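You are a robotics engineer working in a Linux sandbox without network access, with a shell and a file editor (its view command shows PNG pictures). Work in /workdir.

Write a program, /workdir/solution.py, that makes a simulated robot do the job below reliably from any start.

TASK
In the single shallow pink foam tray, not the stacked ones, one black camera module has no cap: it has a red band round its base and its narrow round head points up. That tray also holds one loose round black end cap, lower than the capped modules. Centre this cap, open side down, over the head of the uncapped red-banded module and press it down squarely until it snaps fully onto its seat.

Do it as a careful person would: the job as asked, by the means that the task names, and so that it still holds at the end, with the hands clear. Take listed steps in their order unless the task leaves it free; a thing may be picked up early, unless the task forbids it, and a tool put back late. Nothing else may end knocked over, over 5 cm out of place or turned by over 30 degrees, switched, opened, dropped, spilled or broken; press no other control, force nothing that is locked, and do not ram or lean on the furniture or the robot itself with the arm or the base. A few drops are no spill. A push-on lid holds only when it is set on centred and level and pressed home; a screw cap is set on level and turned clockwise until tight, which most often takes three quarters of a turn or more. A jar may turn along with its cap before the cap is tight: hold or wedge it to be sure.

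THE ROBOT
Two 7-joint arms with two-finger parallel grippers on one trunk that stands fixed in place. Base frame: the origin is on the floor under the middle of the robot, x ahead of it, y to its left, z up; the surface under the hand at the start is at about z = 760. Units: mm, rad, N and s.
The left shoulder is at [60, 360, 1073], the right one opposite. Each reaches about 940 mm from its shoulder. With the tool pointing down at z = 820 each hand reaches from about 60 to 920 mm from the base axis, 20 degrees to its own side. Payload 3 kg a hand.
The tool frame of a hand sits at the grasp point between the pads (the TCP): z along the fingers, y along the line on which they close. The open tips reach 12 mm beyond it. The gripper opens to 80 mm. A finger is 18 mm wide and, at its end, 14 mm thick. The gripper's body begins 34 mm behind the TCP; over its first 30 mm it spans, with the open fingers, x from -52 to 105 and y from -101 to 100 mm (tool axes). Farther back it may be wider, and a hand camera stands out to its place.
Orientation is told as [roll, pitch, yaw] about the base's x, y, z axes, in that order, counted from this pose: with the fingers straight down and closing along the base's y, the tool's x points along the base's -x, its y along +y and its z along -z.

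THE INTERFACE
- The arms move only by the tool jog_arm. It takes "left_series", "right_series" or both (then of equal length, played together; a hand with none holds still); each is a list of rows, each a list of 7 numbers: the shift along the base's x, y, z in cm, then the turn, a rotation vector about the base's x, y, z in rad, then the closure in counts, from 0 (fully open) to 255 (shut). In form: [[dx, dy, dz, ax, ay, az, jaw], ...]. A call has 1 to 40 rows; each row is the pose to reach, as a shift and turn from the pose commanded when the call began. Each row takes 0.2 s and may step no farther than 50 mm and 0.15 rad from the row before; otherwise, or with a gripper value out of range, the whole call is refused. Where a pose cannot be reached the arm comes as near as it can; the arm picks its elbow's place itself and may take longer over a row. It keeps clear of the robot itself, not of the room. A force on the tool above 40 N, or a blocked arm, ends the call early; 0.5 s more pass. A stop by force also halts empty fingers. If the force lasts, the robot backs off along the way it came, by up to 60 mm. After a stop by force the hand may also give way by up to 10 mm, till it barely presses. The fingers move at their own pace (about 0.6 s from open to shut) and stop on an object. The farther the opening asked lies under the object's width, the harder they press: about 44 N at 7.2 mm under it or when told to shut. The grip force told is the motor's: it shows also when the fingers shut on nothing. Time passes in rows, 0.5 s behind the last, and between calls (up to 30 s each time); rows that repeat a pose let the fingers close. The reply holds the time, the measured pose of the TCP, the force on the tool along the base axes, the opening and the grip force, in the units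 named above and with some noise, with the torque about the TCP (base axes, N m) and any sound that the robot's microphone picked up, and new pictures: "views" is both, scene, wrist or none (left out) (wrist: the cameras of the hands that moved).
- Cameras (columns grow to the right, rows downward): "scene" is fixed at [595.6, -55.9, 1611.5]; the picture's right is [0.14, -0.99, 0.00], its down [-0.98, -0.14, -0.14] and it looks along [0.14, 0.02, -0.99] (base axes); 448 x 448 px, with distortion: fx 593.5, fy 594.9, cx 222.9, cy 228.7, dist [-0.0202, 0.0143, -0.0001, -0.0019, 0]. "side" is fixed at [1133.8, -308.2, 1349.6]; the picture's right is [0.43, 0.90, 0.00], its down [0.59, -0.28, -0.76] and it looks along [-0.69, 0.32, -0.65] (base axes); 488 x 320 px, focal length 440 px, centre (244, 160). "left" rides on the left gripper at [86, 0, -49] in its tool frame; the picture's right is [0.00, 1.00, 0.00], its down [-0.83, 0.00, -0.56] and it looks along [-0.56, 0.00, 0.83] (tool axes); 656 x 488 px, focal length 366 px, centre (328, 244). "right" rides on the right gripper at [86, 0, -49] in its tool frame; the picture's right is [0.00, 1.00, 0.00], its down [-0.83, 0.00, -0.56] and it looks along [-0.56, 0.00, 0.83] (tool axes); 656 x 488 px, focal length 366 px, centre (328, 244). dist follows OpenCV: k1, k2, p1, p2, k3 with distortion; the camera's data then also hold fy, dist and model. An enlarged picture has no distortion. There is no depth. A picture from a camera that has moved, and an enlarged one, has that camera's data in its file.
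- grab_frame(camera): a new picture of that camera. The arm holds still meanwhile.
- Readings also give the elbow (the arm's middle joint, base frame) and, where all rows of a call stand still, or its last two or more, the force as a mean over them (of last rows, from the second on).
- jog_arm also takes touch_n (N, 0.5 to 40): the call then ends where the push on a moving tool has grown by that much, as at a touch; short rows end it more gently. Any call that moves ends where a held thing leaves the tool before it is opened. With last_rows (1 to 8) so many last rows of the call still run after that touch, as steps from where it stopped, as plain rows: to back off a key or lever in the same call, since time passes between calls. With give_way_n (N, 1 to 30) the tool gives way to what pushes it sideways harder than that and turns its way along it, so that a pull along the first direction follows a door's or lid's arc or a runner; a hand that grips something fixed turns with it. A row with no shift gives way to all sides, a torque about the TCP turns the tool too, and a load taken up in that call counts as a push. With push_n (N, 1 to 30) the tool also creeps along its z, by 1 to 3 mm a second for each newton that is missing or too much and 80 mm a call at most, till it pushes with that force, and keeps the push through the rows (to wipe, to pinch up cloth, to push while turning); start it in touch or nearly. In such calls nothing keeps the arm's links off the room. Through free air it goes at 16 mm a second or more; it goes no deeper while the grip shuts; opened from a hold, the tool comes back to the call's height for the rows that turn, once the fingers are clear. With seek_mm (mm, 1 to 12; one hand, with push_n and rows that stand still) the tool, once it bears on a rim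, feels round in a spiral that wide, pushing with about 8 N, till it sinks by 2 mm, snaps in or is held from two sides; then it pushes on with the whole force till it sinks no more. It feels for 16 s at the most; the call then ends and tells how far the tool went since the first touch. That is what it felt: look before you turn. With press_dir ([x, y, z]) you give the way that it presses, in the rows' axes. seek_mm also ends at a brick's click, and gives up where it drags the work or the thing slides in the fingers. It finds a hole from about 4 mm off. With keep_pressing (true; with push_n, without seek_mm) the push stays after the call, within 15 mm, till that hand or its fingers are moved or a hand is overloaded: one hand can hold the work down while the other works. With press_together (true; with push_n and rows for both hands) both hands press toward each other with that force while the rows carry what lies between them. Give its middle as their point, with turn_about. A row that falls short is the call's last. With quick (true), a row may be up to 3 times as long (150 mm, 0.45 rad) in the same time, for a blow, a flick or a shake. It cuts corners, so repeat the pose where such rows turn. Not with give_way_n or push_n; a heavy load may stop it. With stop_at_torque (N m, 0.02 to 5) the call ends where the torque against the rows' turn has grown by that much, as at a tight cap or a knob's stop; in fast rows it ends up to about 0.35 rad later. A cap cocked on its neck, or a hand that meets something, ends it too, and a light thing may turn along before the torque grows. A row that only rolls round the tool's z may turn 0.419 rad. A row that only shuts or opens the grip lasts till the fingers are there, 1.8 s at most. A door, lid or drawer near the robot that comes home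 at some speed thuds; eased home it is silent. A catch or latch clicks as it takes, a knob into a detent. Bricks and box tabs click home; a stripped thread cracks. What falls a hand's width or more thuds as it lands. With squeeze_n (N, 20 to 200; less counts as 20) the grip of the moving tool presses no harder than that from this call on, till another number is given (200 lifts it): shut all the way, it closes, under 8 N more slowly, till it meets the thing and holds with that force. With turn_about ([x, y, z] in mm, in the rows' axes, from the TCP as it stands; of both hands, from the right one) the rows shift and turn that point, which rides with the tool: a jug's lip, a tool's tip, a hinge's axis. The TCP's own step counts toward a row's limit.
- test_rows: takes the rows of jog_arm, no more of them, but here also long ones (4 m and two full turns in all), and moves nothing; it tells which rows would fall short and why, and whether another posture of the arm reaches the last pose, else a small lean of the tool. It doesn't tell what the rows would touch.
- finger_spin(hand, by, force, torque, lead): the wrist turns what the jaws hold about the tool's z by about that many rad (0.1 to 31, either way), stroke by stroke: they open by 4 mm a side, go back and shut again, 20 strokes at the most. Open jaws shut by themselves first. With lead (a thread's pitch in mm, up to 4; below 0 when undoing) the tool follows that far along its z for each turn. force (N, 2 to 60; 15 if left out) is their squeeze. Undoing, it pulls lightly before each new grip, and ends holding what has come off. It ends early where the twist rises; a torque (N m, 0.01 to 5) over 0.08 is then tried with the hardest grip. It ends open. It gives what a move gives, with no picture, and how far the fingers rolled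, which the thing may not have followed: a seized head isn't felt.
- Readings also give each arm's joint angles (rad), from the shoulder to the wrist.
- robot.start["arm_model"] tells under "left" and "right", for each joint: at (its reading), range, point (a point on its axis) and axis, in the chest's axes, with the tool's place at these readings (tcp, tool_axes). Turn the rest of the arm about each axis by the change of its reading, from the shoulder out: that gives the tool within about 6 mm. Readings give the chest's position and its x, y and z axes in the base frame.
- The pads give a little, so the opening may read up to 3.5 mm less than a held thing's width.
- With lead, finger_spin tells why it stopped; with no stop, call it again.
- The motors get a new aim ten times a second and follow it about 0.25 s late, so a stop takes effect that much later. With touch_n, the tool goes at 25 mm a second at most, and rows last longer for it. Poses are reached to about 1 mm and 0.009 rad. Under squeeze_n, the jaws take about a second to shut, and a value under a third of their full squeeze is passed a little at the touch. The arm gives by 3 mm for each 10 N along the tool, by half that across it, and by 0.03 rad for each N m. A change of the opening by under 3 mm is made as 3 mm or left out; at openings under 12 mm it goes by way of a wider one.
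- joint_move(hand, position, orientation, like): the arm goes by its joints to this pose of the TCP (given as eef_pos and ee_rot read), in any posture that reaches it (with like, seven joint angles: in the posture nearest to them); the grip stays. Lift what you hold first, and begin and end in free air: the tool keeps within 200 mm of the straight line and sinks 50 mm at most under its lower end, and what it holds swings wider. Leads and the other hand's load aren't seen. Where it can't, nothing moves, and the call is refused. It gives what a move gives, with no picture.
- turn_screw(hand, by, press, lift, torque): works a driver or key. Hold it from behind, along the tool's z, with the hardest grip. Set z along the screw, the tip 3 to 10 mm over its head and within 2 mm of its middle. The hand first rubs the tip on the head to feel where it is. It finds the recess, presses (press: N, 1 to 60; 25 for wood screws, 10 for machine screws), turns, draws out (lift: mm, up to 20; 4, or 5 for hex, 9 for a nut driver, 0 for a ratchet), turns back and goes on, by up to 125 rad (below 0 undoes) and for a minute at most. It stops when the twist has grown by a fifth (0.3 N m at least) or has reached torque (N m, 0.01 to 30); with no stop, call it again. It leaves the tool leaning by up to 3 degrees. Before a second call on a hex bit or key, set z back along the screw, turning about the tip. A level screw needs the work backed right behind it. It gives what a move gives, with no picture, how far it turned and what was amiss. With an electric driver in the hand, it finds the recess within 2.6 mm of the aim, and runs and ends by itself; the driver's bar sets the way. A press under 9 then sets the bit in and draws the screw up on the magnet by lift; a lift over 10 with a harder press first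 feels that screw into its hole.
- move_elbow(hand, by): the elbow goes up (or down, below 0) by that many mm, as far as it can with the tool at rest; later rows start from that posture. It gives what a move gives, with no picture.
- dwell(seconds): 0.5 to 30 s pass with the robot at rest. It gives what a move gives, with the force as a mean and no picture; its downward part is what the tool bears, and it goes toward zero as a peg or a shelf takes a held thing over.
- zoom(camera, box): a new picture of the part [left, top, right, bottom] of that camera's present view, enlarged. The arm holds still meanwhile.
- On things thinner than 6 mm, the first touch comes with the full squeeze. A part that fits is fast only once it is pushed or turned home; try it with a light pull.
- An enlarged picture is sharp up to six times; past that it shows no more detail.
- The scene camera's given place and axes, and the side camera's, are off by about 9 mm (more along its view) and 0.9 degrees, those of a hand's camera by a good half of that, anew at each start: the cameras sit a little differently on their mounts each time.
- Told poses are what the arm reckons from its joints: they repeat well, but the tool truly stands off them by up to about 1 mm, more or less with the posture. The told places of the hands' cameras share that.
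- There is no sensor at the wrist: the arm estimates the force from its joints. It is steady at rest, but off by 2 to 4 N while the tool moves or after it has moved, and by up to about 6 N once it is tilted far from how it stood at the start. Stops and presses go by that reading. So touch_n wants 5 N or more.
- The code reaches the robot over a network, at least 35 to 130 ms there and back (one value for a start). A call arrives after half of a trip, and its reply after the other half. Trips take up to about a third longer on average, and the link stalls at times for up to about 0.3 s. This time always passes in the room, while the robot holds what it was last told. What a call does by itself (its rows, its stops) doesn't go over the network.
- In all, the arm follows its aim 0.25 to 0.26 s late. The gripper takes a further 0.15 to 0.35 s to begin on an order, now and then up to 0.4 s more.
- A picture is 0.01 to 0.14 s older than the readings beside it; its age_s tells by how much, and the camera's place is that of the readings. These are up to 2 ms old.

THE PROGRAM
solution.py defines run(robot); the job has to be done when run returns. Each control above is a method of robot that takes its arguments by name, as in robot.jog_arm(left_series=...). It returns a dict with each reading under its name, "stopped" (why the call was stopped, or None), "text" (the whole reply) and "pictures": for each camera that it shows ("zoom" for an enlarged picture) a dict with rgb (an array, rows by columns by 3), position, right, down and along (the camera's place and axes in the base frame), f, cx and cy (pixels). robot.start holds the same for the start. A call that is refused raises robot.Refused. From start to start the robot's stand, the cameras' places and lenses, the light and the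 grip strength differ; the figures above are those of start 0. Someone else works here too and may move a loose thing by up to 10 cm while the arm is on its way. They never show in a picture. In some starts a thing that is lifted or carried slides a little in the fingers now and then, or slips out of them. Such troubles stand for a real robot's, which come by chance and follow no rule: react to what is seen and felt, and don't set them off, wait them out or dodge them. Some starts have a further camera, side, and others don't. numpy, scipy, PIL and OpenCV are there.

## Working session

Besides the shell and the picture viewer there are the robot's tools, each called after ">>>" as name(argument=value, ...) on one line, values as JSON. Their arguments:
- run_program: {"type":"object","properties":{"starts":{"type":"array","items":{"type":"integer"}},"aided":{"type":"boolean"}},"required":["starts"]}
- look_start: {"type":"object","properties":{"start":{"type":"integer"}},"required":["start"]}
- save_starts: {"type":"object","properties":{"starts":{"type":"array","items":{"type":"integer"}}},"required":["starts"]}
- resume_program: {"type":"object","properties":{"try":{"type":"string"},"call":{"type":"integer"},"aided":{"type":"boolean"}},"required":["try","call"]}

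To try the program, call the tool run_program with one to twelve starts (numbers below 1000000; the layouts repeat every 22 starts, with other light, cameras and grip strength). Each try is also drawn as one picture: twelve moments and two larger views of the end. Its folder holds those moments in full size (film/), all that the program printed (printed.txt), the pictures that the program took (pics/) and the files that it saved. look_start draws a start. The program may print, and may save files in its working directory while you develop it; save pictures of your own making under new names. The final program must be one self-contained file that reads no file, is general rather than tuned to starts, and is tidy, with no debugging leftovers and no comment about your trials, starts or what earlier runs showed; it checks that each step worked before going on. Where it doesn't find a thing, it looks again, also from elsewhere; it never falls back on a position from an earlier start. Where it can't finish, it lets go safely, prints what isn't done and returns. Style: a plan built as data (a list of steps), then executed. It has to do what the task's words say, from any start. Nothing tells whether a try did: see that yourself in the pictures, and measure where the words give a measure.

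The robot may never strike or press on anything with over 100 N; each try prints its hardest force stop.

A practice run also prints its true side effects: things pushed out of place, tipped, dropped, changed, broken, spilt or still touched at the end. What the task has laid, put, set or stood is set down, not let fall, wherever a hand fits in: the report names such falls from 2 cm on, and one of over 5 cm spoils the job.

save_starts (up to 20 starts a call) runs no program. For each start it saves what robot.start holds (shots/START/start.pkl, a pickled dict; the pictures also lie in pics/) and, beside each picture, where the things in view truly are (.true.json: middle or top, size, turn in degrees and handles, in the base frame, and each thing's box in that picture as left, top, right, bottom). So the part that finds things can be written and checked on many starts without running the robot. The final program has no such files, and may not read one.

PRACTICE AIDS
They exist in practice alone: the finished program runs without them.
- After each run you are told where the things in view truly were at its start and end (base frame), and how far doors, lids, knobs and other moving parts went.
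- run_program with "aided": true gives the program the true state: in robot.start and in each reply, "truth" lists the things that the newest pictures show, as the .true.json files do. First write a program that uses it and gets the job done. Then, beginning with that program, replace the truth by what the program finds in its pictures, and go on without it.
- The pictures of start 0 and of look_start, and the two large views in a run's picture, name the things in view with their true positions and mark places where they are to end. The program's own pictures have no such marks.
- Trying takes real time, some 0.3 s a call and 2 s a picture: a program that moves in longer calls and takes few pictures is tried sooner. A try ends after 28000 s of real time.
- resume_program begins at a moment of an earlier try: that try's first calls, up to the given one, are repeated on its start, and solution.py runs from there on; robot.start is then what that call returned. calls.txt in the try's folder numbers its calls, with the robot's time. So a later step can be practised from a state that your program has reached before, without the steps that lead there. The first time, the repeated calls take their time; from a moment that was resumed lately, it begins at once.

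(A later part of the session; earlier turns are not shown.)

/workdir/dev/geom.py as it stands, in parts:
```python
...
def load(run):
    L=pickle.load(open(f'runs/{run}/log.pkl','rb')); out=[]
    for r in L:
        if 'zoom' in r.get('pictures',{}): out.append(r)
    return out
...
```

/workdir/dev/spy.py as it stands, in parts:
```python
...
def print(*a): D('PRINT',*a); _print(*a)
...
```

```bash
cd /workdir && head -150 runs/009_start0/detail.txt | cut -c1-230
```

```text
#1 t1.3 l [609.0, 168.1, 1000.6] [0.0, 0.0, 0.0] F [0.7, 0.6, -0.4] w 80.0 q4 2.035   
#2 t4.1 l [409.7, 379.9, 1071.9] [0.0, 0.0, 0.0] F [0.3, -0.3, 0.9] w 80.0 q4 2.662   
STEP find the module and the loose cap None [([790.0, -100.0, 778.0], 0), ([800.0, -10.0, 774.0], 0)]
#3 t6.0 r [683.5, -137.8, 999.6] [0.0, 0.0, 0.0] F [0.9, -2.1, -0.8] w 80.0 q4 1.695   
     fit CAP [ 785.66 -104.36  769.72] tilt [-0.5  0.1] q 0.35
     fit CAP [ 776.49 -105.9   781.02] tilt [4.8 3.8] q 0.32
     fit CAP [ 776.62 -105.89  780.9 ] tilt [4.5 3.9] q 0.32
     fit CAP [ 785.65 -104.36  769.74] tilt [-0.5  0.1] q 0.35
     fit CAP [ 774.64 -105.09  785.71] tilt [ 1.9 -4. ] q 0.3
     fit MOD [ 792.61 -103.09  758.96] tilt [0. 0.] q 0.89
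     band 0.92
     fit CAP [802.07 -13.74 760.19] tilt [-0.2  0. ] q 0.79
     mount [0. 0. 0.] [0. 0. 0.] place 0 [ 792.61 -103.09  758.96]
     mount [0. 0. 0.] [0. 0. 0.] place 1 [802.07 -13.74 760.19]
STEP map the tray from above None [([790.0, -100.0, 778.0], 0), ([800.0, -10.0, 774.0], 0)]
#7 t12.1 r [713.0, -109.4, 980.1] [0.002, 0.261, 1.764] F [0.4, -1.0, 1.1] w 80.0 q4 1.445   
#8 t16.1 r [742.6, -81.0, 960.1] [-0.002, 0.53, -2.751] F [0.3, -0.8, -0.7] w 80.0 q4 1.792   
     fit CAP [802.09  -8.67 761.32] tilt [0. 0.] q 0.72
     mount [1.4 0.2 0. ] [-0.0014  0.0035  0.0009] place 1 [802.48 -11.12 761.09]
     fit MOD [ 792.12 -100.81  759.04] tilt [0. 0.] q 0.92
     mount [ 1.3 -0.1 -0.1] [-0.0014  0.0036  0.0009] place 0 [ 792.58 -100.6   759.23]
STEP choose a grip None [([790.0, -100.0, 778.0], 0), ([800.0, -10.0, 774.0], 0)]
STEP go over the cap [25. 22.] [([790.0, -100.0, 778.0], 0), ([800.0, -10.0, 774.0], 0)]
#12 t18.9 r [787.7, -17.7, 887.0] [0.004, 0.375, -2.7] F [1.7, -1.2, -0.5] w 38.4 q4 1.337   
     fit CAP [801.8  -10.73 760.08] tilt [0. 0.] q 0.9
     mount [ 1.7  0.2 -1.8] [-0.003   0.0024 -0.0046] place 1 [801.69 -11.01 762.24]
#14 t20.8 r [802.3, -10.8, 806.1] [-0.003, 0.384, -2.709] F [1.5, -0.3, -2.3] w 38.4 q4 1.173   
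     fit CAP [802.48 -10.84 761.91] tilt [0. 0.] q 0.88
     mount [ 1.2  2.  -2.4] [ 0.002   0.0039 -0.005 ] place 1 [801.27 -11.02 762.78]
STEP grasp the cap [25. 22.] [([790.0, -100.0, 778.0], 0), ([800.0, -10.0, 774.0], 0)]
#16 t22.2 r [801.3, -10.7, 786.5] [-0.003, 0.384, -2.709] F [0.4, -1.3, -0.7] w 38.4 q4 1.152   
     fit CAP [801.38 -11.06 762.16] tilt [0. 0.] q 0.88
     mount [ 1.   2.2 -2.5] [ 0.0024  0.0043 -0.0055] place 1 [801.2  -11.02 762.66]
#18 t24.7 r [801.8, -10.9, 782.9] [-0.003, 0.382, -2.709] F [0.3, -2.6, 0.0] w 38.4 q4 1.143 {'touch_n': 6}  stopped in row 9 (right hand): the force on the tool changed by as much as was a
#19 t26.5 r [800.6, -10.8, 784.4] [-0.004, 0.384, -2.709] F [0.5, -2.0, 1.0] w 38.4 q4 1.154   
#20 t28.4 r [800.7, -10.8, 784.4] [-0.004, 0.384, -2.709] F [0.5, -2.0, 0.9] w 24.8 q4 1.154   
STEP lift the cap [25. 22.] [([790.0, -100.0, 778.0], 0), ([800.0, -11.0, 774.0], 1)]
#21 t30.2 r [801.0, -11.2, 811.0] [-0.004, 0.384, -2.71] F [0.3, -2.3, -1.8] w 24.8 q4 1.19   
     fit CAP [801.66 -11.82 789.95] tilt [ 0.2 -1.6] q 0.72
STEP carry it to the module [25. 22.] [([790.0, -100.0, 778.0], 0), ([800.0, -11.0, 801.0], 1)]
#23 t32.7 r [766.6, -109.5, 811.3] [-0.004, 0.389, -2.794] F [0.6, -2.0, -0.2] w 24.8 q4 1.592   
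     fit MOD [ 791.14 -101.22  762.56] tilt [0. 0.] q 0.87
     band 0.86
     mount [ 1.   1.4 -2.5] [ 0.0002  0.0043 -0.0033] place 0 [ 791.69 -100.92  762.18]
STEP centre it and set it over the head [20. 22.] [([790.0, -100.0, 778.0], 0), ([766.0, -109.0, 801.0], 1)]
     fit CAP [ 768.04 -109.66  789.89] tilt [ 0.1 -1.6] q 0.74
#26 t34.7 r [789.6, -100.7, 808.5] [-0.004, 0.389, -2.794] F [-0.3, -2.5, -0.9] w 24.8 q4 1.464   
     fit CAP [ 790.65 -100.87  787.05] tilt [ 0.7 -1.4] q 0.71
     fit MOD [ 791.43 -100.91  762.56] tilt [0. 0.] q 0.91
   PAIR out/side/up [-0.72  0.3  24.5 ] tilt [ 0.2 -1.6] seat [ 791.43 -100.91  762.56] [([790.0, -100.0, 778.0], 0), ([789.0, -100.0, 798.0], 1)]
#28 t36.0 r [791.0, -100.2, 808.6] [0.023, 0.393, -2.791] F [0.7, -1.3, -0.6] w 24.8 q4 1.459   
     fit CAP [ 792.33 -101.1   786.97] tilt [ 0.  -0.2] q 0.69
     fit MOD [ 791.78 -101.17  762.56] tilt [0. 0.] q 0.9
   PAIR out/side/up [ 0.54 -0.12 24.42] tilt [-0.  -0.2] seat [ 791.78 -101.17  762.56] [([790.0, -100.0, 778.0], 0), ([791.0, -100.0, 798.0], 1)]
#30 t37.9 r [790.0, -100.0, 805.7] [0.021, 0.393, -2.791] F [0.4, -0.7, 0.1] w 24.8 q4 1.461   
     fit CAP [ 791.05 -101.21  784.01] tilt [ 0.  -0.2] q 0.67
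     fit MOD [ 791.56 -101.22  762.56] tilt [0. 0.] q 0.92
   PAIR out/side/up [-0.48  0.18 21.45] tilt [-0.  -0.2] seat [ 791.56 -101.22  762.56] [([790.0, -100.0, 778.0], 0), ([790.0, -100.0, 795.0], 1)]
#32 t39.9 r [790.9, -100.6, 805.5] [0.021, 0.393, -2.791] F [-0.1, -1.9, 0.9] w 24.8 q4 1.456   
     fit CAP [ 792.06 -101.15  783.51] tilt [ 0.2 -0.1] q 0.71
     fit MOD [ 791.81 -100.86  762.56] tilt [0. 0.] q 0.9
   PAIR out/side/up [ 0.14 -0.36 20.96] tilt [ 0.1 -0.2] seat [ 791.81 -100.86  762.56] [([790.0, -100.0, 778.0], 0), ([791.0, -100.0, 795.0], 1)]
#34 t41.8 r [789.5, -99.5, 806.1] [0.021, 0.393, -2.791] F [1.2, -1.6, -1.2] w 24.8 q4 1.461   
     fit CAP [ 790.71 -100.39  784.1 ] tilt [ 0.1 -0.3] q 0.69
     fit MOD [ 791.62 -100.92  762.56] tilt [0. 0.] q 0.94
   PAIR out/side/up [-0.69  0.8  21.54] tilt [ 0.  -0.3] seat [ 791.62 -100.92  762.56] [([790.0, -100.0, 778.0], 0), ([789.0, -100.0, 796.0], 1)]
#36 t43.7 r [790.9, -100.7, 805.7] [0.021, 0.393, -2.791] F [1.6, -1.9, 0.4] w 24.8 q4 1.457   
     fit CAP [ 791.87 -101.6   783.99] tilt [ 0.2 -0.2] q 0.7
     fit MOD [ 791.51 -101.05  762.56] tilt [0. 0.] q 0.89
   PAIR out/side/up [ 0.15 -0.64 21.43] tilt [ 0.1 -0.2] seat [ 791.51 -101.05  762.56] [([790.0, -100.0, 778.0], 0), ([791.0, -101.0, 795.0], 1)]
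#38 t45.6 r [790.6, -99.9, 806.1] [0.021, 0.393, -2.791] F [1.4, -0.9, -2.7] w 24.8 q4 1.457   
     fit CAP [ 791.66 -100.71  784.61] tilt [ 0.2 -0.2] q 0.71
     fit MOD [ 791.5  -101.05  762.56] tilt [0. 0.] q 0.92
   PAIR out/side/up [ 0.27  0.26 22.05] tilt [ 0.1 -0.2] seat [ 791.5  -101.05  762.56] [([790.0, -100.0, 778.0], 0), ([790.0, -100.0, 796.0], 1)]
#40 t47.6 r [790.5, -100.3, 805.6] [0.021, 0.393, -2.791] F [1.1, -1.3, -0.2] w 24.8 q4 1.457   
     fit CAP [ 791.61 -100.69  784.04] tilt [ 0.1 -0.2] q 0.68
     fit MOD [ 791.46 -100.76  762.56] tilt [0. 0.] q 0.92
   PAIR out/side/up [1.600e-01 2.000e-02 2.148e+01] tilt [-0.  -0.2] seat [ 791.46 -100.76  762.56] [([790.0, -100.0, 778.0], 0), ([790.0, -100.0, 795.0], 1)]
#42 t49.1 r [790.7, -100.0, 803.8] [0.021, 0.393, -2.791] F [0.5, -1.3, 2.5] w 24.8 q4 1.454 {'touch_n': 5}  
     fit CAP [ 791.73 -100.87  782.02] tilt [ 0.1 -0.2] q 0.67
     fit MOD [ 791.63 -100.92  762.56] tilt [0. 0.] q 0.93
   PAIR out/side/up [1.100e-01 1.000e-02 1.946e+01] tilt [ 0.  -0.2] seat [ 791.63 -100.92  762.56] [([790.0, -100.0, 778.0], 1), ([790.0, -100.0, 794.0], 1)]
#44 t50.6 r [790.7, -100.1, 805.9] [0.021, 0.393, -2.791] F [0.0, -0.5, -1.7] w 24.8 q4 1.457   
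     fit CAP [ 792.2  -100.82  784.44] tilt [-0.4 -0.3] q 0.76
#46 t52.5 r [789.8, -100.7, 809.0] [0.021, 0.393, -2.791] F [-0.1, -1.5, 0.7] w 24.8 q4 1.466   
     fit CAP [ 790.83 -101.38  787.18] tilt [ 0.1 -0.3] q 0.69
     fit MOD [ 791.58 -100.84  762.56] tilt [0. 0.] q 0.88
   PAIR out/side/up [-0.89 -0.26 24.62] tilt [-0.  -0.3] seat [ 791.58 -100.84  762.56] [([790.0, -100.0, 778.0], 0), ([789.0, -100.0, 799.0], 1)]
#48 t54.4 r [790.4, -99.5, 805.8] [0.021, 0.393, -2.791] F [1.0, -2.2, -0.3] w 24.8 q4 1.456   
     fit CAP [ 791.5  -100.34  784.05] tilt [ 0.1 -0.2] q 0.69
     fit MOD [ 791.54 -101.    762.56] tilt [0. 0.] q 0.95
   PAIR out/side/up [ 0.18  0.64 21.49] tilt [ 0.1 -0.2] seat [ 791.54 -101.    762.56] [([790.0, -100.0, 778.0], 0), ([790.0, -99.0, 795.0], 1)]
#50 t56.4 r [790.6, -100.5, 806.4] [0.021, 0.393, -2.791] F [1.3, -1.5, -0.9] w 24.8 q4 1.459   
     fit CAP [ 791.55 -101.18  784.76] tilt [ 0.1 -0.2] q 0.71
     fit MOD [ 791.45 -100.97  762.56] tilt [0. 0.] q 0.92
   PAIR out/side/up [ 0.03 -0.23 22.21] tilt [-0.  -0.2] seat [ 791.45 -100.97  762.56] [([790.0, -100.0, 778.0], 0), ([790.0, -100.0, 796.0], 1)]
#52 t58.1 r [790.5, -100.2, 802.0] [0.021, 0.393, -2.791] F [-0.9, -2.7, -1.2] w 24.8 q4 1.454 {'touch_n': 5}  
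     fit CAP [ 791.44 -100.81  780.19] tilt [ 0.  -0.2] q 0.69
     fit MOD [ 791.49 -100.79  762.56] tilt [0. 0.] q 0.93
   PAIR out/side/up [-0.05 -0.   17.64] tilt [-0.  -0.2] seat [ 791.49 -100.79  762.56] [([790.0, -100.0, 778.0], 0), ([790.0, -100.0, 792.0], 1)]
#54 t60.2 r [790.8, -100.2, 796.1] [0.022, 0.393, -2.791] F [2.6, -2.3, 1.0] w 24.8 q4 1.445 {'touch_n': 6}  
     fit CAP [ 791.9  -100.98  774.78] tilt [-0.2 -0.3] q 0.69
     fit MOD [ 791.76 -101.22  762.56] tilt [0. 0.] q 1.0
   PAIR out/side/up [ 0.21  0.19 12.22] tilt [-0.3 -0.2] seat [ 791.76 -101.22  762.56] [([790.0, -100.0, 778.0], 0), ([791.0, -100.0, 786.0], 1)]
STEP press it home and open the fingers [20. 22.] [([790.0, -100.0, 778.0], 0), ([791.0, -100.0, 786.0], 1)]
#56 t62.6 r [791.7, -99.4, 794.6] [0.022, 0.4, -2.791] F [0.7, -3.0, 16.1] w 24.8 q4 1.44 {'push_n': 16, 'press_dir': [0, 0, -1]} snap 
#57 t65.3 r [791.2, -99.8, 795.4] [0.022, 0.4, -2.789] F [0.4, -1.8, -0.3] w 37.6 q4 1.445   
STEP check that it is seated [20. 22.] [([791.0, -100.0, 778.0], 0), ([791.0, -100.0, 785.0], 0)]
#58 t66.9 r [790.3, -100.4, 806.6] [0.03, 0.389, -2.787] F [1.3, -0.6, 0.0] w 37.6 q4 1.457   
PRINT could not check that it is seated: the arm fell short of its aim
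#59 t68.5 r [790.3, -100.4, 806.6] [0.03, 0.389, -2.787] F [1.4, -0.5, 0.0] w 37.6 q4 1.457   
STEP find the module and the loose cap [20. 22.] [([791.0, -100.0, 778.0], 0), ([791.0, -100.0, 785.0], 0)]
#60 t70.0 r [790.6, -100.4, 832.4] [0.03, 0.389, -2.787] F [0.8, -2.2, -0.5] w 37.6 q4 1.482   
#61 t71.8 r [752.5, -114.3, 939.3] [0.03, 0.389, -2.787] F [1.1, -0.8, -0.9] w 37.6 q4 1.721   
#62 t75.7 r [719.5, -105.2, 970.1] [0.009, 0.195, 1.747] F [1.5, -1.9, -0.2] w 37.6 q4 1.417   
#63 t79.7 r [687.2, -95.6, 999.8] [0.002, -0.003, 0.002] F [-1.2, -1.4, 0.5] w 37.6 q4 1.607   
     fit CAP [ 791.3  -100.16  775.1 ] tilt [ 0.3 -0.1] q 0.59
     fit MOD [786.74 -99.75 771.4 ] tilt [0. 0.] q 0.64
     band 0.9
     mount [ 1.   1.4 -2.5] [ 0.0002  0.0043 -0.0033] place 2 [786.74 -99.75 771.4 ]
     mount [ 1.   1.4 -2.5] [ 0.0002  0.0043 -0.0033] place 3 [ 791.3  -100.16  775.1 ]
STEP map the tray from above [20. 22.] [([791.0, -100.0, 778.0], 0), ([791.0, -100.0, 785.0], 0)]
#66 t84.0 r [710.0, -107.8, 979.8] [0.0, 0.265, 1.738] F [-0.5, -0.1, 1.4] w 37.6 q4 1.45   
#67 t87.9 r [732.6, -120.6, 961.0] [-0.002, 0.526, -2.794] F [1.0, -2.4, -0.1] w 37.6 q4 1.894   
     fit CAP [ 792.57 -100.08  774.5 ] tilt [-1.2 -0.1] q 0.98
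     mount [ 0.7  2.1 -3.3] [ 0.0008  0.0052 -0.0055] place 3 [ 791.73 -100.14  775.69]
STEP choose a grip [20. 22.] [([791.0, -100.0, 778.0], 0), ([791.0, -100.0, 785.0], 0)]
STEP go over the cap [20. 22.] [([791.0, -100.0, 778.0], 0), ([791.0, -100.0, 785.0], 0)]
#71 t90.4 r [777.1, -104.7, 900.4] [0.007, 0.377, -2.798] F [1.1, -1.6, -0.7] w 37.6 q4 1.587   
     fit CAP [ 791.6  -100.43  774.36] tilt [0.4 0.1] q 0.88
     mount [ 0.6  2.9 -4.8] [ 0.0017  0.0052 -0.0049] place 3 [ 791.3  -100.32  776.65]
#73 t92.3 r [791.1, -100.6, 820.6] [-0.002, 0.386, -2.801] F [0.1, -1.1, 0.5] w 37.6 q4 1.47   
     fit CAP [ 791.6  -100.45  775.81] tilt [ 0.4 -0. ] q 0.88
     mount [ 0.4  3.2 -5.1] [ 0.0022  0.0057 -0.005 ] place 3 [ 791.3  -100.35  776.52]
STEP grasp the cap [20. 22.] [([791.0, -100.0, 778.0], 0), ([791.0, -100.0, 785.0], 0)]
#75 t94.0 r [791.5, -100.3, 801.2] [-0.002, 0.386, -2.801] F [0.1, 0.0, -0.6] w 37.6 q4 1.447   
     fit CAP [ 791.3  -100.4   776.33] tilt [ 0.2 -0.1] q 0.89
     mount [ 0.4  3.2 -5.1] [ 0.0021  0.0058 -0.005 ] place 3 [ 791.31 -100.35  776.42]
#77 t98.3 r [792.0, -99.4, 783.0] [-0.002, 0.386, -2.801] F [0.0, -2.2, -0.6] w 37.6 q4 1.421 {'touch_n': 6}  
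PRINT could not grasp the cap: the fingers did not meet the tray's floor
#78 t99.8 r [791.9, -99.5, 783.0] [-0.002, 0.386, -2.801] F [0.0, -2.1, -0.7] w 37.6 q4 1.421   
STEP find the module and the loose cap [20. 22.] [([791.0, -100.0, 778.0], 0), ([791.0, -100.0, 785.0], 0)]
#79 t101.4 r [791.8, -99.9, 808.0] [-0.002, 0.386, -2.801] F [-0.2, -2.1, -1.0] w 37.6 q4 1.452   
#80 t103.3 r [746.8, -115.4, 940.4] [-0.002, 0.386, -2.801] F [0.8, -0.9, -1.3] w 37.6 q4 1.749   
#81 t107.3 r [713.3, -127.8, 970.0] [-0.003, 0.194, 1.738] F [1.5, -1.6, 0.6] w 37.6 q4 1.515   
#82 t111.2 r [679.0, -140.3, 1000.3] [0.002, 0.003, -0.004] F [0.8, -1.0, -0.9] w 37.6 q4 1.716   
     fit CAP [791.97 -99.87 776.7 ] tilt [-0.1 -0.4] q 0.69
     fit CAP [ 789.45 -252.78  777.82] tilt [0.3 0.1] q 0.62
     fit CAP [ 798.57 -208.06  777.44] tilt [0.2 0.1] q 0.61
     fit CAP [ 757.62 -250.66  777.98] tilt [-0.4 -0.3] q 0.65
```

View /workdir/runs/009_start0/film.png

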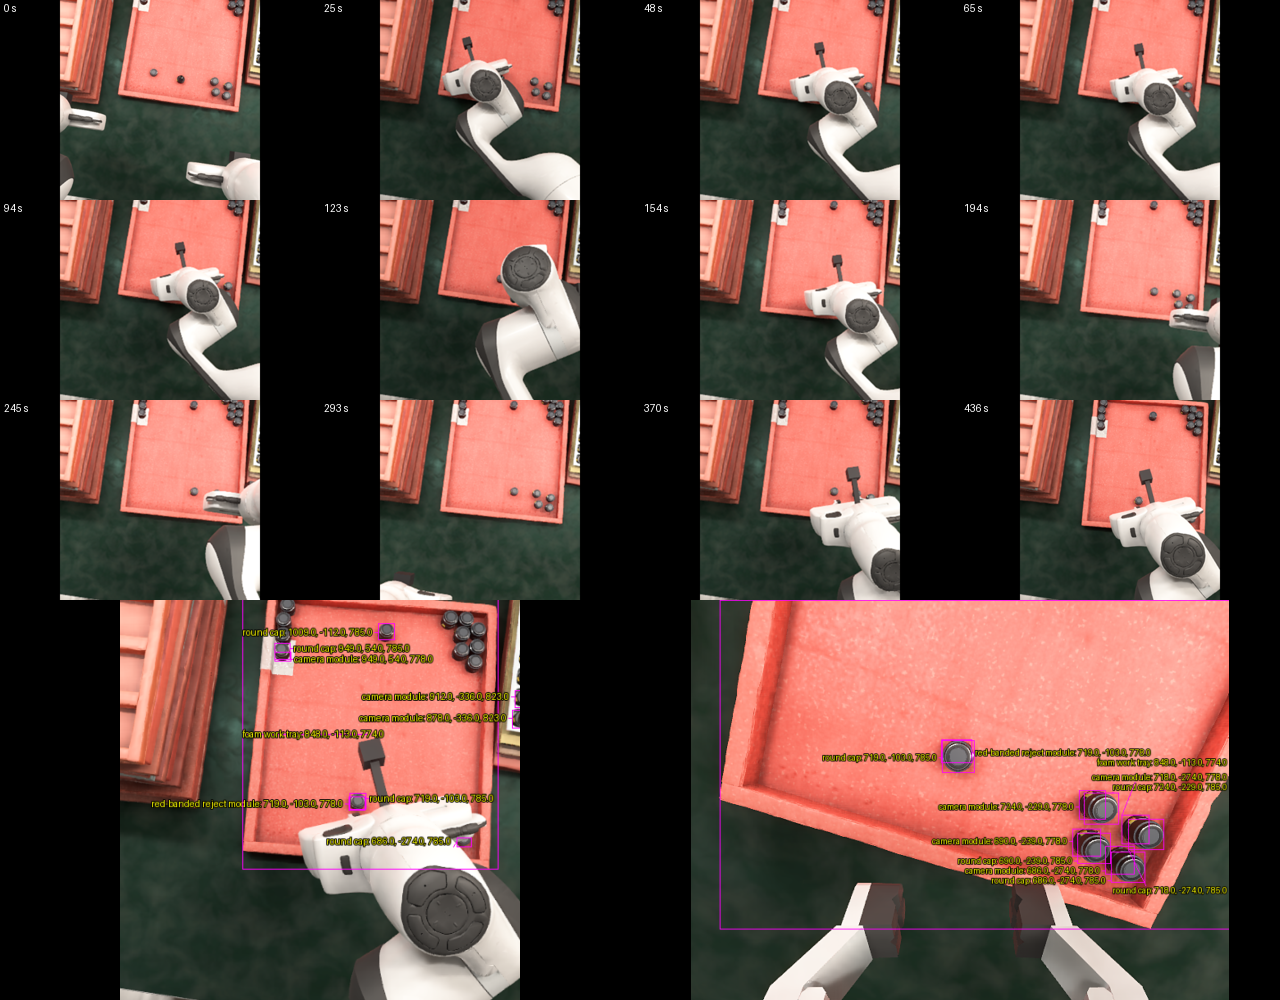

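```bash
cd /workdir && cat > dev/t1.py <<'E'
import pickle,sys,numpy as np
np.set_printoptions(suppress=True,precision=2,linewidth=200)
st,L=pickle.load(open(sys.argv[1]+'/log.pkl','rb'))
for n in map(int,sys.argv[2:]):
    name,kw,r=L[n-1]; print(n,name,{k:(np.array(v) if 'series' in k else v) for k,v in kw.items()}); print(r['text'][:1500]); print()
E
python dev/t1.py runs/009_start0 56 57 58 | cut -c1-400; grep -v "fit \|band\|mount" runs/009_start0/detail.txt | sed -n 78,150p | cut -c1-200
```

```text
56 jog_arm {'right_series': array([[  0.,   0.,   0.,   0.,   0.,   0., 255.],
       [  0.,   0.,   0.,   0.,   0.,   0., 255.],
       [  0.,   0.,   0.,   0.,   0.,   0., 255.],
       [  0.,   0.,   0.,   0.,   0.,   0., 255.],
       [  0.,   0.,   0.,   0.,   0.,   0., 255.],
       [  0.,   0.,   0.,   0.,   0.,   0., 255.],
       [  0.,   0.,   0.,   0.,   0.,   0., 255.],
       [  0.,   0.,   0.,   0.,   0.,   0., 255.]]), 'push_n': 16, 'press_dir': [0, 0, -1]}
time: 62.6
left_eef_pos: [409.5, 380.0, 1072.2]
left_ee_rot: [0.0, -0.002, 0.0]
left_contact_force: [0.2, 1.8, -0.1]
left_mean force: [0.26, 1.82, -0.18]
left_torque: [-0.23, 0.07, -0.19]
left_grip_width: 80.0
left_gripper_force: 0.0
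left_joint angles: [0.061, -0.628, -0.108, 2.66, -0.072, 1.108, 0.003]
left_elbow: [-59.0, 376.2, 1377.1]
right_eef_pos: [791.7, -99.4, 794.6]
right_ee_rot: [0.022, 0.4, -2.791]
right_contact_force: [0.7, -3.0, 16.1]
right_mean force: [0.01, -3.28, 13.8]
right_torque: [0.5, 0.2, 0.11]
right_grip_width: 24.8
right_gripper_force: 43.9
right_joint angles: [-0.024, 1.023, 0.429, 1.44, -0.803, 0.424, -2.66]
right_elbow: [369.1, -333.0, 1173.9]
right joints allow a turn about the tool's z of: [5.76, -1.047]
chest position: [-0.4, 0.1, 1073.1]
chest axes: [[1.0, 0.0, 0.0004], [0.0, 1.0, 0.0], [-0.0004, 0.0, 1.0]]
heard: snap

57 jog_arm {'right_series': array([[  0.  ,   0.  ,   0.  ,   0.  ,   0.  ,   0.  , 133.88],
       [  0.  ,   0.  ,   0.  ,   0.  ,   0.  ,   0.  , 133.88],
       [  0.  ,   0.  ,   0.  ,   0.  ,   0.  ,   0.  , 133.88],
       [  0.  ,   0.  ,   0.  ,   0.  ,   0.  ,   0.  , 133.88],
       [  0.  ,   0.  ,   0.  ,   0.  ,   0.  ,   0.  , 133.88]])}
time: 65.3
left_eef_pos: [409.9, 380.0, 1072.1]
left_ee_rot: [0.0, 0.0, 0.0]
left_contact_force: [0.2, 1.7, -0.3]
left_mean force: [0.21, 1.79, -0.3]
left_torque: [-0.24, 0.09, -0.18]
left_grip_width: 80.0
left_gripper_force: 0.1
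left_joint angles: [0.061, -0.628, -0.108, 2.66, -0.072, 1.108, 0.003]
left_elbow: [-59.0, 376.2, 1377.1]
right_eef_pos: [791.2, -99.8, 795.4]
right_ee_rot: [0.022, 0.4, -2.789]
right_contact_force: [0.4, -1.8, -0.3]
right_mean force: [0.39, -1.79, -0.02]
right_torque: [0.46, 0.12, 0.06]
right_grip_width: 37.6
right_gripper_force: 0.0
right_joint angles: [-0.024, 1.018, 0.429, 1.445, -0.805, 0.422, -2.658]
right_elbow: [369.1, -333.2, 1175.0]
right joints allow a turn about the tool's z of: [5.76, -1.047]
chest position: [0.0, 0.1, 1073.1]
chest axes: [[1.0, 0.0, 0.0], [0.0, 1.0, 0.0], [0.0, 0.0, 1.0]]

58 jog_arm {'right_series': array([[  0.  ,   0.  ,   0.73,   0.  ,  -0.  ,  -0.  , 133.88],
       [  0.  ,   0.  ,   1.47,   0.  ,  -0.  ,  -0.  , 133.88],
       [  0.  ,   0.  ,   2.2 ,   0.  ,  -0.  ,  -0.  , 133.88],
       [  0.  ,   0.  ,   2.2 ,   0.  ,  -0.  ,  -0.  , 133.88],
       [  0.  ,   0.  ,   2.2 ,   0.  ,  -0.  ,  -0.  , 133.88]])}
time: 66.9
left_eef_pos: [409.9, 380.0, 1072.1]
left_ee_rot: [0.0, 0.0, 0.0]
left_contact_force: [0.2, 1.8, -0.3]
left_mean force: [0.19, 1.77, -0.31]
left_torque: [-0.24, 0.09, -0.18]
left_grip_width: 80.0
left_gripper_force: 0.0
left_joint angles: [0.061, -0.628, -0.108, 2.66, -0.072, 1.108, 0.003]
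left_elbow: [-59.0, 376.2, 1377.1]
right_eef_pos: [790.3, -100.4, 806.6]
right_ee_rot: [0.03, 0.389, -2.787]
right_contact_force: [1.3, -0.6, 0.0]
right_mean force: [1.44, -0.47, 0.04]
right_torque: [0.28, 0.17, 0.06]
right_grip_width: 37.6
right_gripper_force: 0.1
right_joint angles: [-0.031, 0.993, 0.442, 1.457, -0.796, 0.45, -2.667]
right_elbow: [366.0, -334.1, 1183.0]
right joints allow a turn about the tool's z of: [5.76, -1.047]
chest position: [0.0, 0.1, 1073.1]
chest axes: [[1.0, 0.0, 0.0], [0.0, 1.0, 0.0], [0.0, 0.0, 1.0]]

#81 t107.3 r [713.3, -127.8, 970.0] [-0.003, 0.194, 1.738] F [1.5, -1.6, 0.6] w 37.6 q4 1.515   
#82 t111.2 r [679.0, -140.3, 1000.3] [0.002, 0.003, -0.004] F [0.8, -1.0, -0.9] w 37.6 q4 1.716   
#89 t113.6 r [683.6, -138.2, 999.3] [0.004, -0.005, 0.005] F [-1.0, -3.4, -1.2] w 37.6 q4 1.702   
#97 t118.6 r [682.9, -242.1, 1000.9] [-0.006, 0.0, -0.002] F [1.0, -1.7, -0.5] w 37.6 q4 1.819   
STEP map the tray from above [20. 22.] [([791.0, -100.0, 778.0], 0), ([791.0, -100.0, 785.0], 0)]
#100 t123.0 r [709.7, -180.7, 980.6] [0.002, 0.265, 1.744] F [0.8, -0.9, -0.1] w 37.6 q4 1.606   
#101 t126.9 r [734.7, -120.6, 960.2] [0.0, 0.524, -2.805] F [0.5, -3.0, 0.2] w 37.6 q4 1.885   
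STEP choose a grip [20. 22.] [([791.0, -100.0, 778.0], 0), ([791.0, -100.0, 785.0], 0)]
STEP go over the cap [20. 22.] [([791.0, -100.0, 778.0], 0), ([791.0, -100.0, 785.0], 0)]
#105 t129.4 r [777.7, -104.8, 901.4] [-0.007, 0.382, -2.798] F [-0.4, -1.1, 0.4] w 37.6 q4 1.59   
#107 t131.4 r [791.5, -101.1, 821.8] [0.004, 0.386, -2.803] F [0.3, -2.2, 1.2] w 37.6 q4 1.471   
STEP grasp the cap [20. 22.] [([791.0, -100.0, 778.0], 0), ([791.0, -100.0, 785.0], 0)]
#109 t133.1 r [791.2, -99.7, 801.0] [0.004, 0.386, -2.803] F [2.1, -2.0, -1.3] w 37.6 q4 1.449   
#111 t135.0 r [791.3, -100.8, 792.7] [0.004, 0.386, -2.803] F [0.2, -1.9, -1.2] w 37.6 q4 1.44   
#112 t136.9 r [791.3, -100.8, 792.8] [0.004, 0.386, -2.803] F [0.3, -1.9, -1.0] w 24.9 q4 1.44   
STEP lift the cap [20. 22.] [([791.0, -100.0, 778.0], 0), ([791.0, -100.0, 785.0], 0)]
#113 t138.5 r [791.4, -100.3, 809.1] [0.004, 0.386, -2.803] F [0.9, -1.1, -0.7] w 24.9 q4 1.457   
STEP carry it to the module [20. 22.] [([791.0, -100.0, 794.0], 0), ([791.0, -100.0, 801.0], 0)]
#115 t140.0 r [767.8, -109.1, 809.6] [0.002, 0.382, -2.796] F [1.5, -1.2, -0.9] w 24.9 q4 1.585   
#117 t141.2 r [767.5, -109.1, 808.4] [0.003, 0.382, -2.805] F [0.8, -1.4, -0.2] w 24.9 q4 1.583   
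#123 t143.8 r [696.5, -133.5, 809.9] [0.002, 0.382, -2.798] F [-0.5, -1.6, -2.0] w 24.9 q4 1.904   
PRINT could not carry it to the module: the module is no longer where it was
#127 t145.2 r [696.5, -133.5, 808.7] [0.002, 0.382, -2.798] F [0.5, -1.6, -2.4] w 24.9 q4 1.902   
#128 t147.2 r [755.7, -149.2, 809.1] [0.003, 0.382, -2.841] F [0.0, -0.7, -1.2] w 24.9 q4 1.695   
#129 t148.6 r [756.0, -148.5, 792.7] [0.004, 0.388, -2.848] F [0.1, -2.5, 3.2] w 24.9 q4 1.677   
#130 t149.9 r [756.3, -148.2, 792.7] [0.004, 0.386, -2.848] F [1.5, -1.9, -0.1] w 24.9 q4 1.676 {'touch_n': 5}  stopped in row 4 (right hand): the force on the tool changed by as much as was a
#131 t150.7 r [756.0, -148.0, 793.4] [0.004, 0.386, -2.848] F [0.4, -2.9, -1.3] w 24.9 q4 1.676   
#132 t152.6 r [756.0, -148.0, 793.4] [0.004, 0.386, -2.848] F [0.4, -2.8, -1.2] w 37.9 q4 1.676   
STEP find the module and the loose cap [20. 22.] [([756.0, -148.0, 778.0], 0), ([756.0, -148.0, 785.0], 0)]
#133 t154.2 r [755.6, -148.4, 818.2] [0.004, 0.386, -2.848] F [1.0, -0.7, -1.8] w 37.9 q4 1.703   
#134 t155.9 r [713.6, -161.1, 940.2] [0.004, 0.386, -2.848] F [0.6, -0.5, -1.0] w 37.9 q4 1.946   
#135 t160.0 r [697.5, -150.9, 970.3] [0.002, 0.191, 1.721] F [0.8, -1.6, -1.3] w 37.9 q4 1.627   
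#136 t164.0 r [681.6, -139.4, 999.7] [0.004, 0.002, -0.003] F [1.5, -0.8, -1.1] w 37.9 q4 1.703   
#143 t166.3 r [684.2, -138.4, 999.7] [-0.005, 0.0, -0.003] F [0.4, -1.6, 0.4] w 37.9 q4 1.689   
#150 t169.1 r [682.4, -242.6, 1000.9] [0.002, 0.0, -0.003] F [1.7, -1.3, 0.3] w 37.9 q4 1.822   
#158 t178.1 r [650.4, -39.5, 999.4] [0.002, 0.0, 0.004] F [-1.0, -2.9, -0.1] w 37.9 q4 1.648   
#168 t187.3 r [650.1, -260.1, 999.9] [0.002, 0.0, 0.005] F [-0.5, -0.8, 0.0] w 37.9 q4 1.969   
#180 t200.7 r [649.5, 80.1, 1000.3] [-0.005, -0.002, -0.007] F [1.4, -1.2, 1.0] w 37.9 q4 1.274   
#187 t211.2 r [450.3, -40.8, 999.2] [0.0, -0.002, 0.002] F [1.3, 1.3, -1.2] w 37.9 q4 2.314   
#192 t219.1 r [449.4, -259.4, 1000.6] [0.0, -0.002, 0.002] F [0.9, -0.2, 0.8] w 37.9 q4 2.635   
#200 t224.7 r [450.5, 80.5, 1000.5] [0.003, 0.0, 0.0] F [0.8, -0.3, -1.3] w 37.9 q4 2.009   
PRINT could not find the module and the loose cap: the uncapped module and the loose cap were not both found
#209 t233.8 r [450.5, 80.2, 1000.4] [0.003, 0.0, 0.0] F [0.9, -0.4, -1.3] w 37.9 q4 2.009   
STEP find the module and the loose cap [20. 22.] [([756.0, -148.0, 778.0], 0), ([756.0, -148.0, 785.0], 0)]
#210 t236.7 r [681.8, -140.2, 999.6] [-0.005, 0.003, 0.0] F [1.4, -1.7, 0.6] w 37.9 q4 1.702   
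#217 t239.2 r [683.4, -138.1, 999.7] [0.003, 0.004, 0.0] F [0.1, -0.6, -0.1] w 37.9 q4 1.693   
#224 t241.9 r [683.3, -242.0, 1000.0] [-0.001, -0.005, 0.002] F [-0.2, -2.2, -1.1] w 37.9 q4 1.824   
#231 t247.6 r [649.7, -39.5, 1000.3] [-0.002, 0.002, 0.0] F [0.7, -1.8, -0.6] w 37.9 q4 1.646   
#238 t251.1 r [650.9, -260.3, 1000.1] [-0.002, 0.004, 0.0] F [0.6, -1.9, -0.8] w 37.9 q4 1.963   
#248 t262.4 r [649.4, 79.8, 1000.2] [0.007, -0.002, -0.004] F [0.1, -0.6, 0.3] w 37.9 q4 1.29   
#255 t273.2 r [450.1, -39.9, 999.3] [0.0, 0.0, 0.003] F [0.2, -3.0, -0.2] w 37.9 q4 2.313   
#260 t279.6 r [449.7, -259.8, 1000.6] [-0.003, -0.001, -0.004] F [0.3, -0.3, -0.2] w 37.9 q4 2.635   
#268 t286.9 r [450.6, 80.0, 1000.2] [0.0, 0.0, 0.002] F [0.1, -1.7, 0.3] w 37.9 q4 2.009   
PRINT could not find the module and the loose cap: the uncapped module and the loose cap were not both found
#277 t296.1 r [450.5, 79.7, 1000.0] [0.0, 0.0, 0.002] F [0.1, -1.8, 0.3] w 37.9 q4 2.011   
STEP find the module and the loose cap [20. 22.] [([756.0, -148.0, 778.0], 0), ([756.0, -148.0, 785.0], 0)]
#278 t299.1 r [681.1, -140.3, 999.6] [0.0, 0.0, 0.002] F [-0.8, -1.7, 0.6] w 37.9 q4 1.71   
#285 t301.4 r [684.2, -137.7, 1000.0] [0.0, 0.0, 0.002] F [0.4, -0.9, 0.5] w 37.9 q4 1.691   
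#292 t304.2 r [682.6, -242.1, 1000.1] [-0.002, 0.0, -0.004] F [1.9, -0.9, 0.6] w 37.9 q4 1.822   
#303 t316.6 r [650.1, -40.6, 999.6] [-0.002, 0.0, -0.004] F [0.8, -0.2, -0.5] w 37.9 q4 1.648   
#312 t322.5 r [650.2, -259.4, 1000.7] [0.007, 0.0, 0.002] F [0.3, -1.3, -0.7] w 37.9 q4 1.969   
#320 t328.5 r [649.8, 79.8, 1000.2] [-0.003, 0.002, -0.002] F [-0.7, 1.2, -0.7] w 37.9 q4 1.272   
#327 t339.6 r [450.2, -40.4, 999.4] [0.0, -0.004, 0.007] F [0.3, 0.0, 0.2] w 37.9 q4 2.316   
#330 t343.8 r [449.9, -259.3, 999.8] [0.002, 0.004, 0.0] F [-1.3, -0.8, -0.5] w 37.9 q4 2.632   
#337 t349.1 r [450.6, 79.8, 1000.1] [-0.002, -0.006, -0.002] F [0.3, -2.1, -0.1] w 37.9 q4 2.011   
PRINT could not find the module and the loose cap: the uncapped module and the loose cap were not both found
#347 t358.6 r [450.5, 79.5, 1000.1] [-0.002, -0.006, -0.002] F [0.5, -2.2, 0.0] w 37.9 q4 2.011   
STEP find the module and the loose cap [20. 22.] [([756.0, -148.0, 778.0], 0), ([756.0, -148.0, 785.0], 0)]
#348 t361.6 r [681.2, -139.7, 999.8] [0.0, 0.003, 0.0] F [1.6, -2.5, 1.1] w 37.9 q4 1.703   
STEP map the tray from above [20. 22.] [([756.0, -148.0, 778.0], 0), ([756.0, -148.0, 785.0], 0)]
#351 t365.9 r [689.1, -153.1, 980.4] [-0.002, 0.267, 1.714] F [1.3, -0.1, -0.2] w 37.9 q4 1.642   
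#352 t369.9 r [697.0, -166.0, 960.4] [0.005, 0.518, -2.842] F [1.2, -1.5, -0.2] w 37.9 q4 2.08   
STEP choose a grip [20. 22.] [([756.0, -148.0, 778.0], 0), ([756.0, -148.0, 785.0], 0)]
```

```bash
cd /workdir && cat > dev/t2.py <<'E'
import pickle,sys,numpy as np
np.set_printoptions(suppress=True,precision=2,linewidth=200)
st,L=pickle.load(open(sys.argv[1]+'/log.pkl','rb'))
cum=np.array(st['right_eef_pos'],float); prev=cum.copy()
for n,(name,kw,r) in enumerate(L[:int(sys.argv[2])],1):
    if name=='jog_arm' and 'right_series' in kw:
        d=np.array(kw['right_series'][-1][:3])*10; cum=cum+d; p=np.array(r['right_eef_pos'])
        print(n,'asked',d,'moved',p-prev,'err',p-prev-d,'meas-cum',p-cum,(r['stopped'] or '')[:20]); prev=p
E
python dev/t2.py runs/009_start0 62
```

```text
3 asked [147.9  87.   -2.5] moved [147.4  87.2  -2.9] err [-0.5  0.2 -0.4] meas-cum [-0.5  0.2 -0.4] 
7 asked [ 29.15  28.34 -19.8 ] moved [ 29.5  28.4 -19.5] err [0.35 0.06 0.3 ] meas-cum [-0.15  0.26 -0.1 ] 
8 asked [ 28.8   28.28 -20.1 ] moved [ 29.6  28.4 -20. ] err [0.8  0.12 0.1 ] meas-cum [0.64 0.38 0.  ] 
12 asked [ 46.35  63.57 -73.  ] moved [ 45.1  63.3 -73.1] err [-1.25 -0.27 -0.1 ] meas-cum [-0.6   0.11 -0.1 ] 
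14 asked [ 13.99   6.69 -80.77] moved [ 14.6   6.9 -80.9] err [ 0.61  0.21 -0.13] meas-cum [ 0.01  0.31 -0.24] 
16 asked [ -1.03  -0.22 -19.33] moved [ -1.    0.1 -19.6] err [ 0.03  0.32 -0.27] meas-cum [ 0.04  0.63 -0.51] 
18 asked [  0.     0.   -16.84] moved [ 0.5 -0.2 -3.6] err [ 0.5  -0.2  13.24] meas-cum [ 0.54  0.43 12.73] stopped in row 9 (ri
19 asked [-0.6  -0.12  1.5 ] moved [-1.2  0.1  1.5] err [-0.6   0.22  0.  ] meas-cum [-0.07  0.65 12.73] 
20 asked [0. 0. 0.] moved [0.1 0.  0. ] err [0.1 0.  0. ] meas-cum [ 0.03  0.65 12.73] 
21 asked [ 0.    0.   27.01] moved [ 0.3 -0.4 26.6] err [ 0.3  -0.4  -0.41] meas-cum [ 0.33  0.25 12.32] 
23 asked [-34.01 -97.94  -0.  ] moved [-34.4 -98.3   0.3] err [-0.39 -0.36  0.3 ] meas-cum [-0.05 -0.11 12.62] 
26 asked [23.1   8.43 -2.83] moved [23.   8.8 -2.8] err [-0.1   0.37  0.03] meas-cum [-0.16  0.26 12.65] 
28 asked [ 0.5   0.5  -0.02] moved [1.4 0.5 0.1] err [0.9  0.   0.12] meas-cum [ 0.74  0.26 12.77] 
30 asked [-0.55 -0.07 -2.92] moved [-1.   0.2 -2.9] err [-0.45  0.27  0.02] meas-cum [ 0.29  0.53 12.78] 
32 asked [ 0.51 -0.01  0.05] moved [ 0.9 -0.6 -0.2] err [ 0.39 -0.59 -0.25] meas-cum [ 0.67 -0.06 12.54] 
34 asked [-0.26  0.29  0.54] moved [-1.4  1.1  0.6] err [-1.14  0.81  0.06] meas-cum [-0.47  0.75 12.59] 
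36 asked [ 0.91 -0.52 -0.04] moved [ 1.4 -1.2 -0.4] err [ 0.49 -0.68 -0.36] meas-cum [ 0.02  0.07 12.24] 
38 asked [-0.36  0.55  0.07] moved [-0.3  0.8  0.4] err [0.06 0.25 0.33] meas-cum [ 0.08  0.32 12.57] 
40 asked [-0.17 -0.34 -0.55] moved [-0.1 -0.4 -0.5] err [ 0.07 -0.06  0.05] meas-cum [ 0.14  0.26 12.62] 
42 asked [ 0.    0.   -3.48] moved [ 0.2  0.3 -1.8] err [0.2  0.3  1.68] meas-cum [ 0.34  0.56 14.3 ] 
44 asked [0.   0.   4.54] moved [ 0.  -0.1  2.1] err [ 0.   -0.1  -2.44] meas-cum [ 0.34  0.46 11.86] 
46 asked [-0.57 -0.1   2.62] moved [-0.9 -0.6  3.1] err [-0.33 -0.5   0.48] meas-cum [ 0.01 -0.04 12.35] 
48 asked [ 0.76  0.54 -3.12] moved [ 0.6  1.2 -3.2] err [-0.16  0.66 -0.08] meas-cum [-0.14  0.61 12.26] 
50 asked [ 0.05 -0.67  0.01] moved [ 0.2 -1.   0.6] err [ 0.15 -0.33  0.59] meas-cum [ 0.01  0.28 12.85] 
52 asked [ 0.    0.   -4.21] moved [-0.1  0.3 -4.4] err [-0.1   0.3  -0.19] meas-cum [-0.09  0.58 12.66] 
54 asked [ 0.    0.   -6.64] moved [ 0.3  0.  -5.9] err [0.3  0.   0.74] meas-cum [ 0.21  0.58 13.39] 
56 asked [0. 0. 0.] moved [ 0.9  0.8 -1.5] err [ 0.9  0.8 -1.5] meas-cum [ 1.11  1.38 11.89] 
57 asked [0. 0. 0.] moved [-0.5 -0.4  0.8] err [-0.5 -0.4  0.8] meas-cum [ 0.61  0.98 12.69] 
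58 asked [ 0.  0. 22.] moved [-0.9 -0.6 11.2] err [ -0.9  -0.6 -10.8] meas-cum [-0.29  0.38  1.89] 
59 asked [0. 0. 0.] moved [0. 0. 0.] err [0. 0. 0.] meas-cum [-0.29  0.38  1.89] 
60 asked [ 0.  0. 25.] moved [ 0.3  0.  25.8] err [0.3 0.  0.8] meas-cum [0.01 0.38 2.69] 
61 asked [-37.71 -13.4  107.6 ] moved [-38.1 -13.9 106.9] err [-0.39 -0.5  -0.7 ] meas-cum [-0.38 -0.12  1.99] 
62 asked [-32.93   9.22  30.35] moved [-33.    9.1  30.8] err [-0.07 -0.12  0.45] meas-cum [-0.45 -0.24  2.44] 
```

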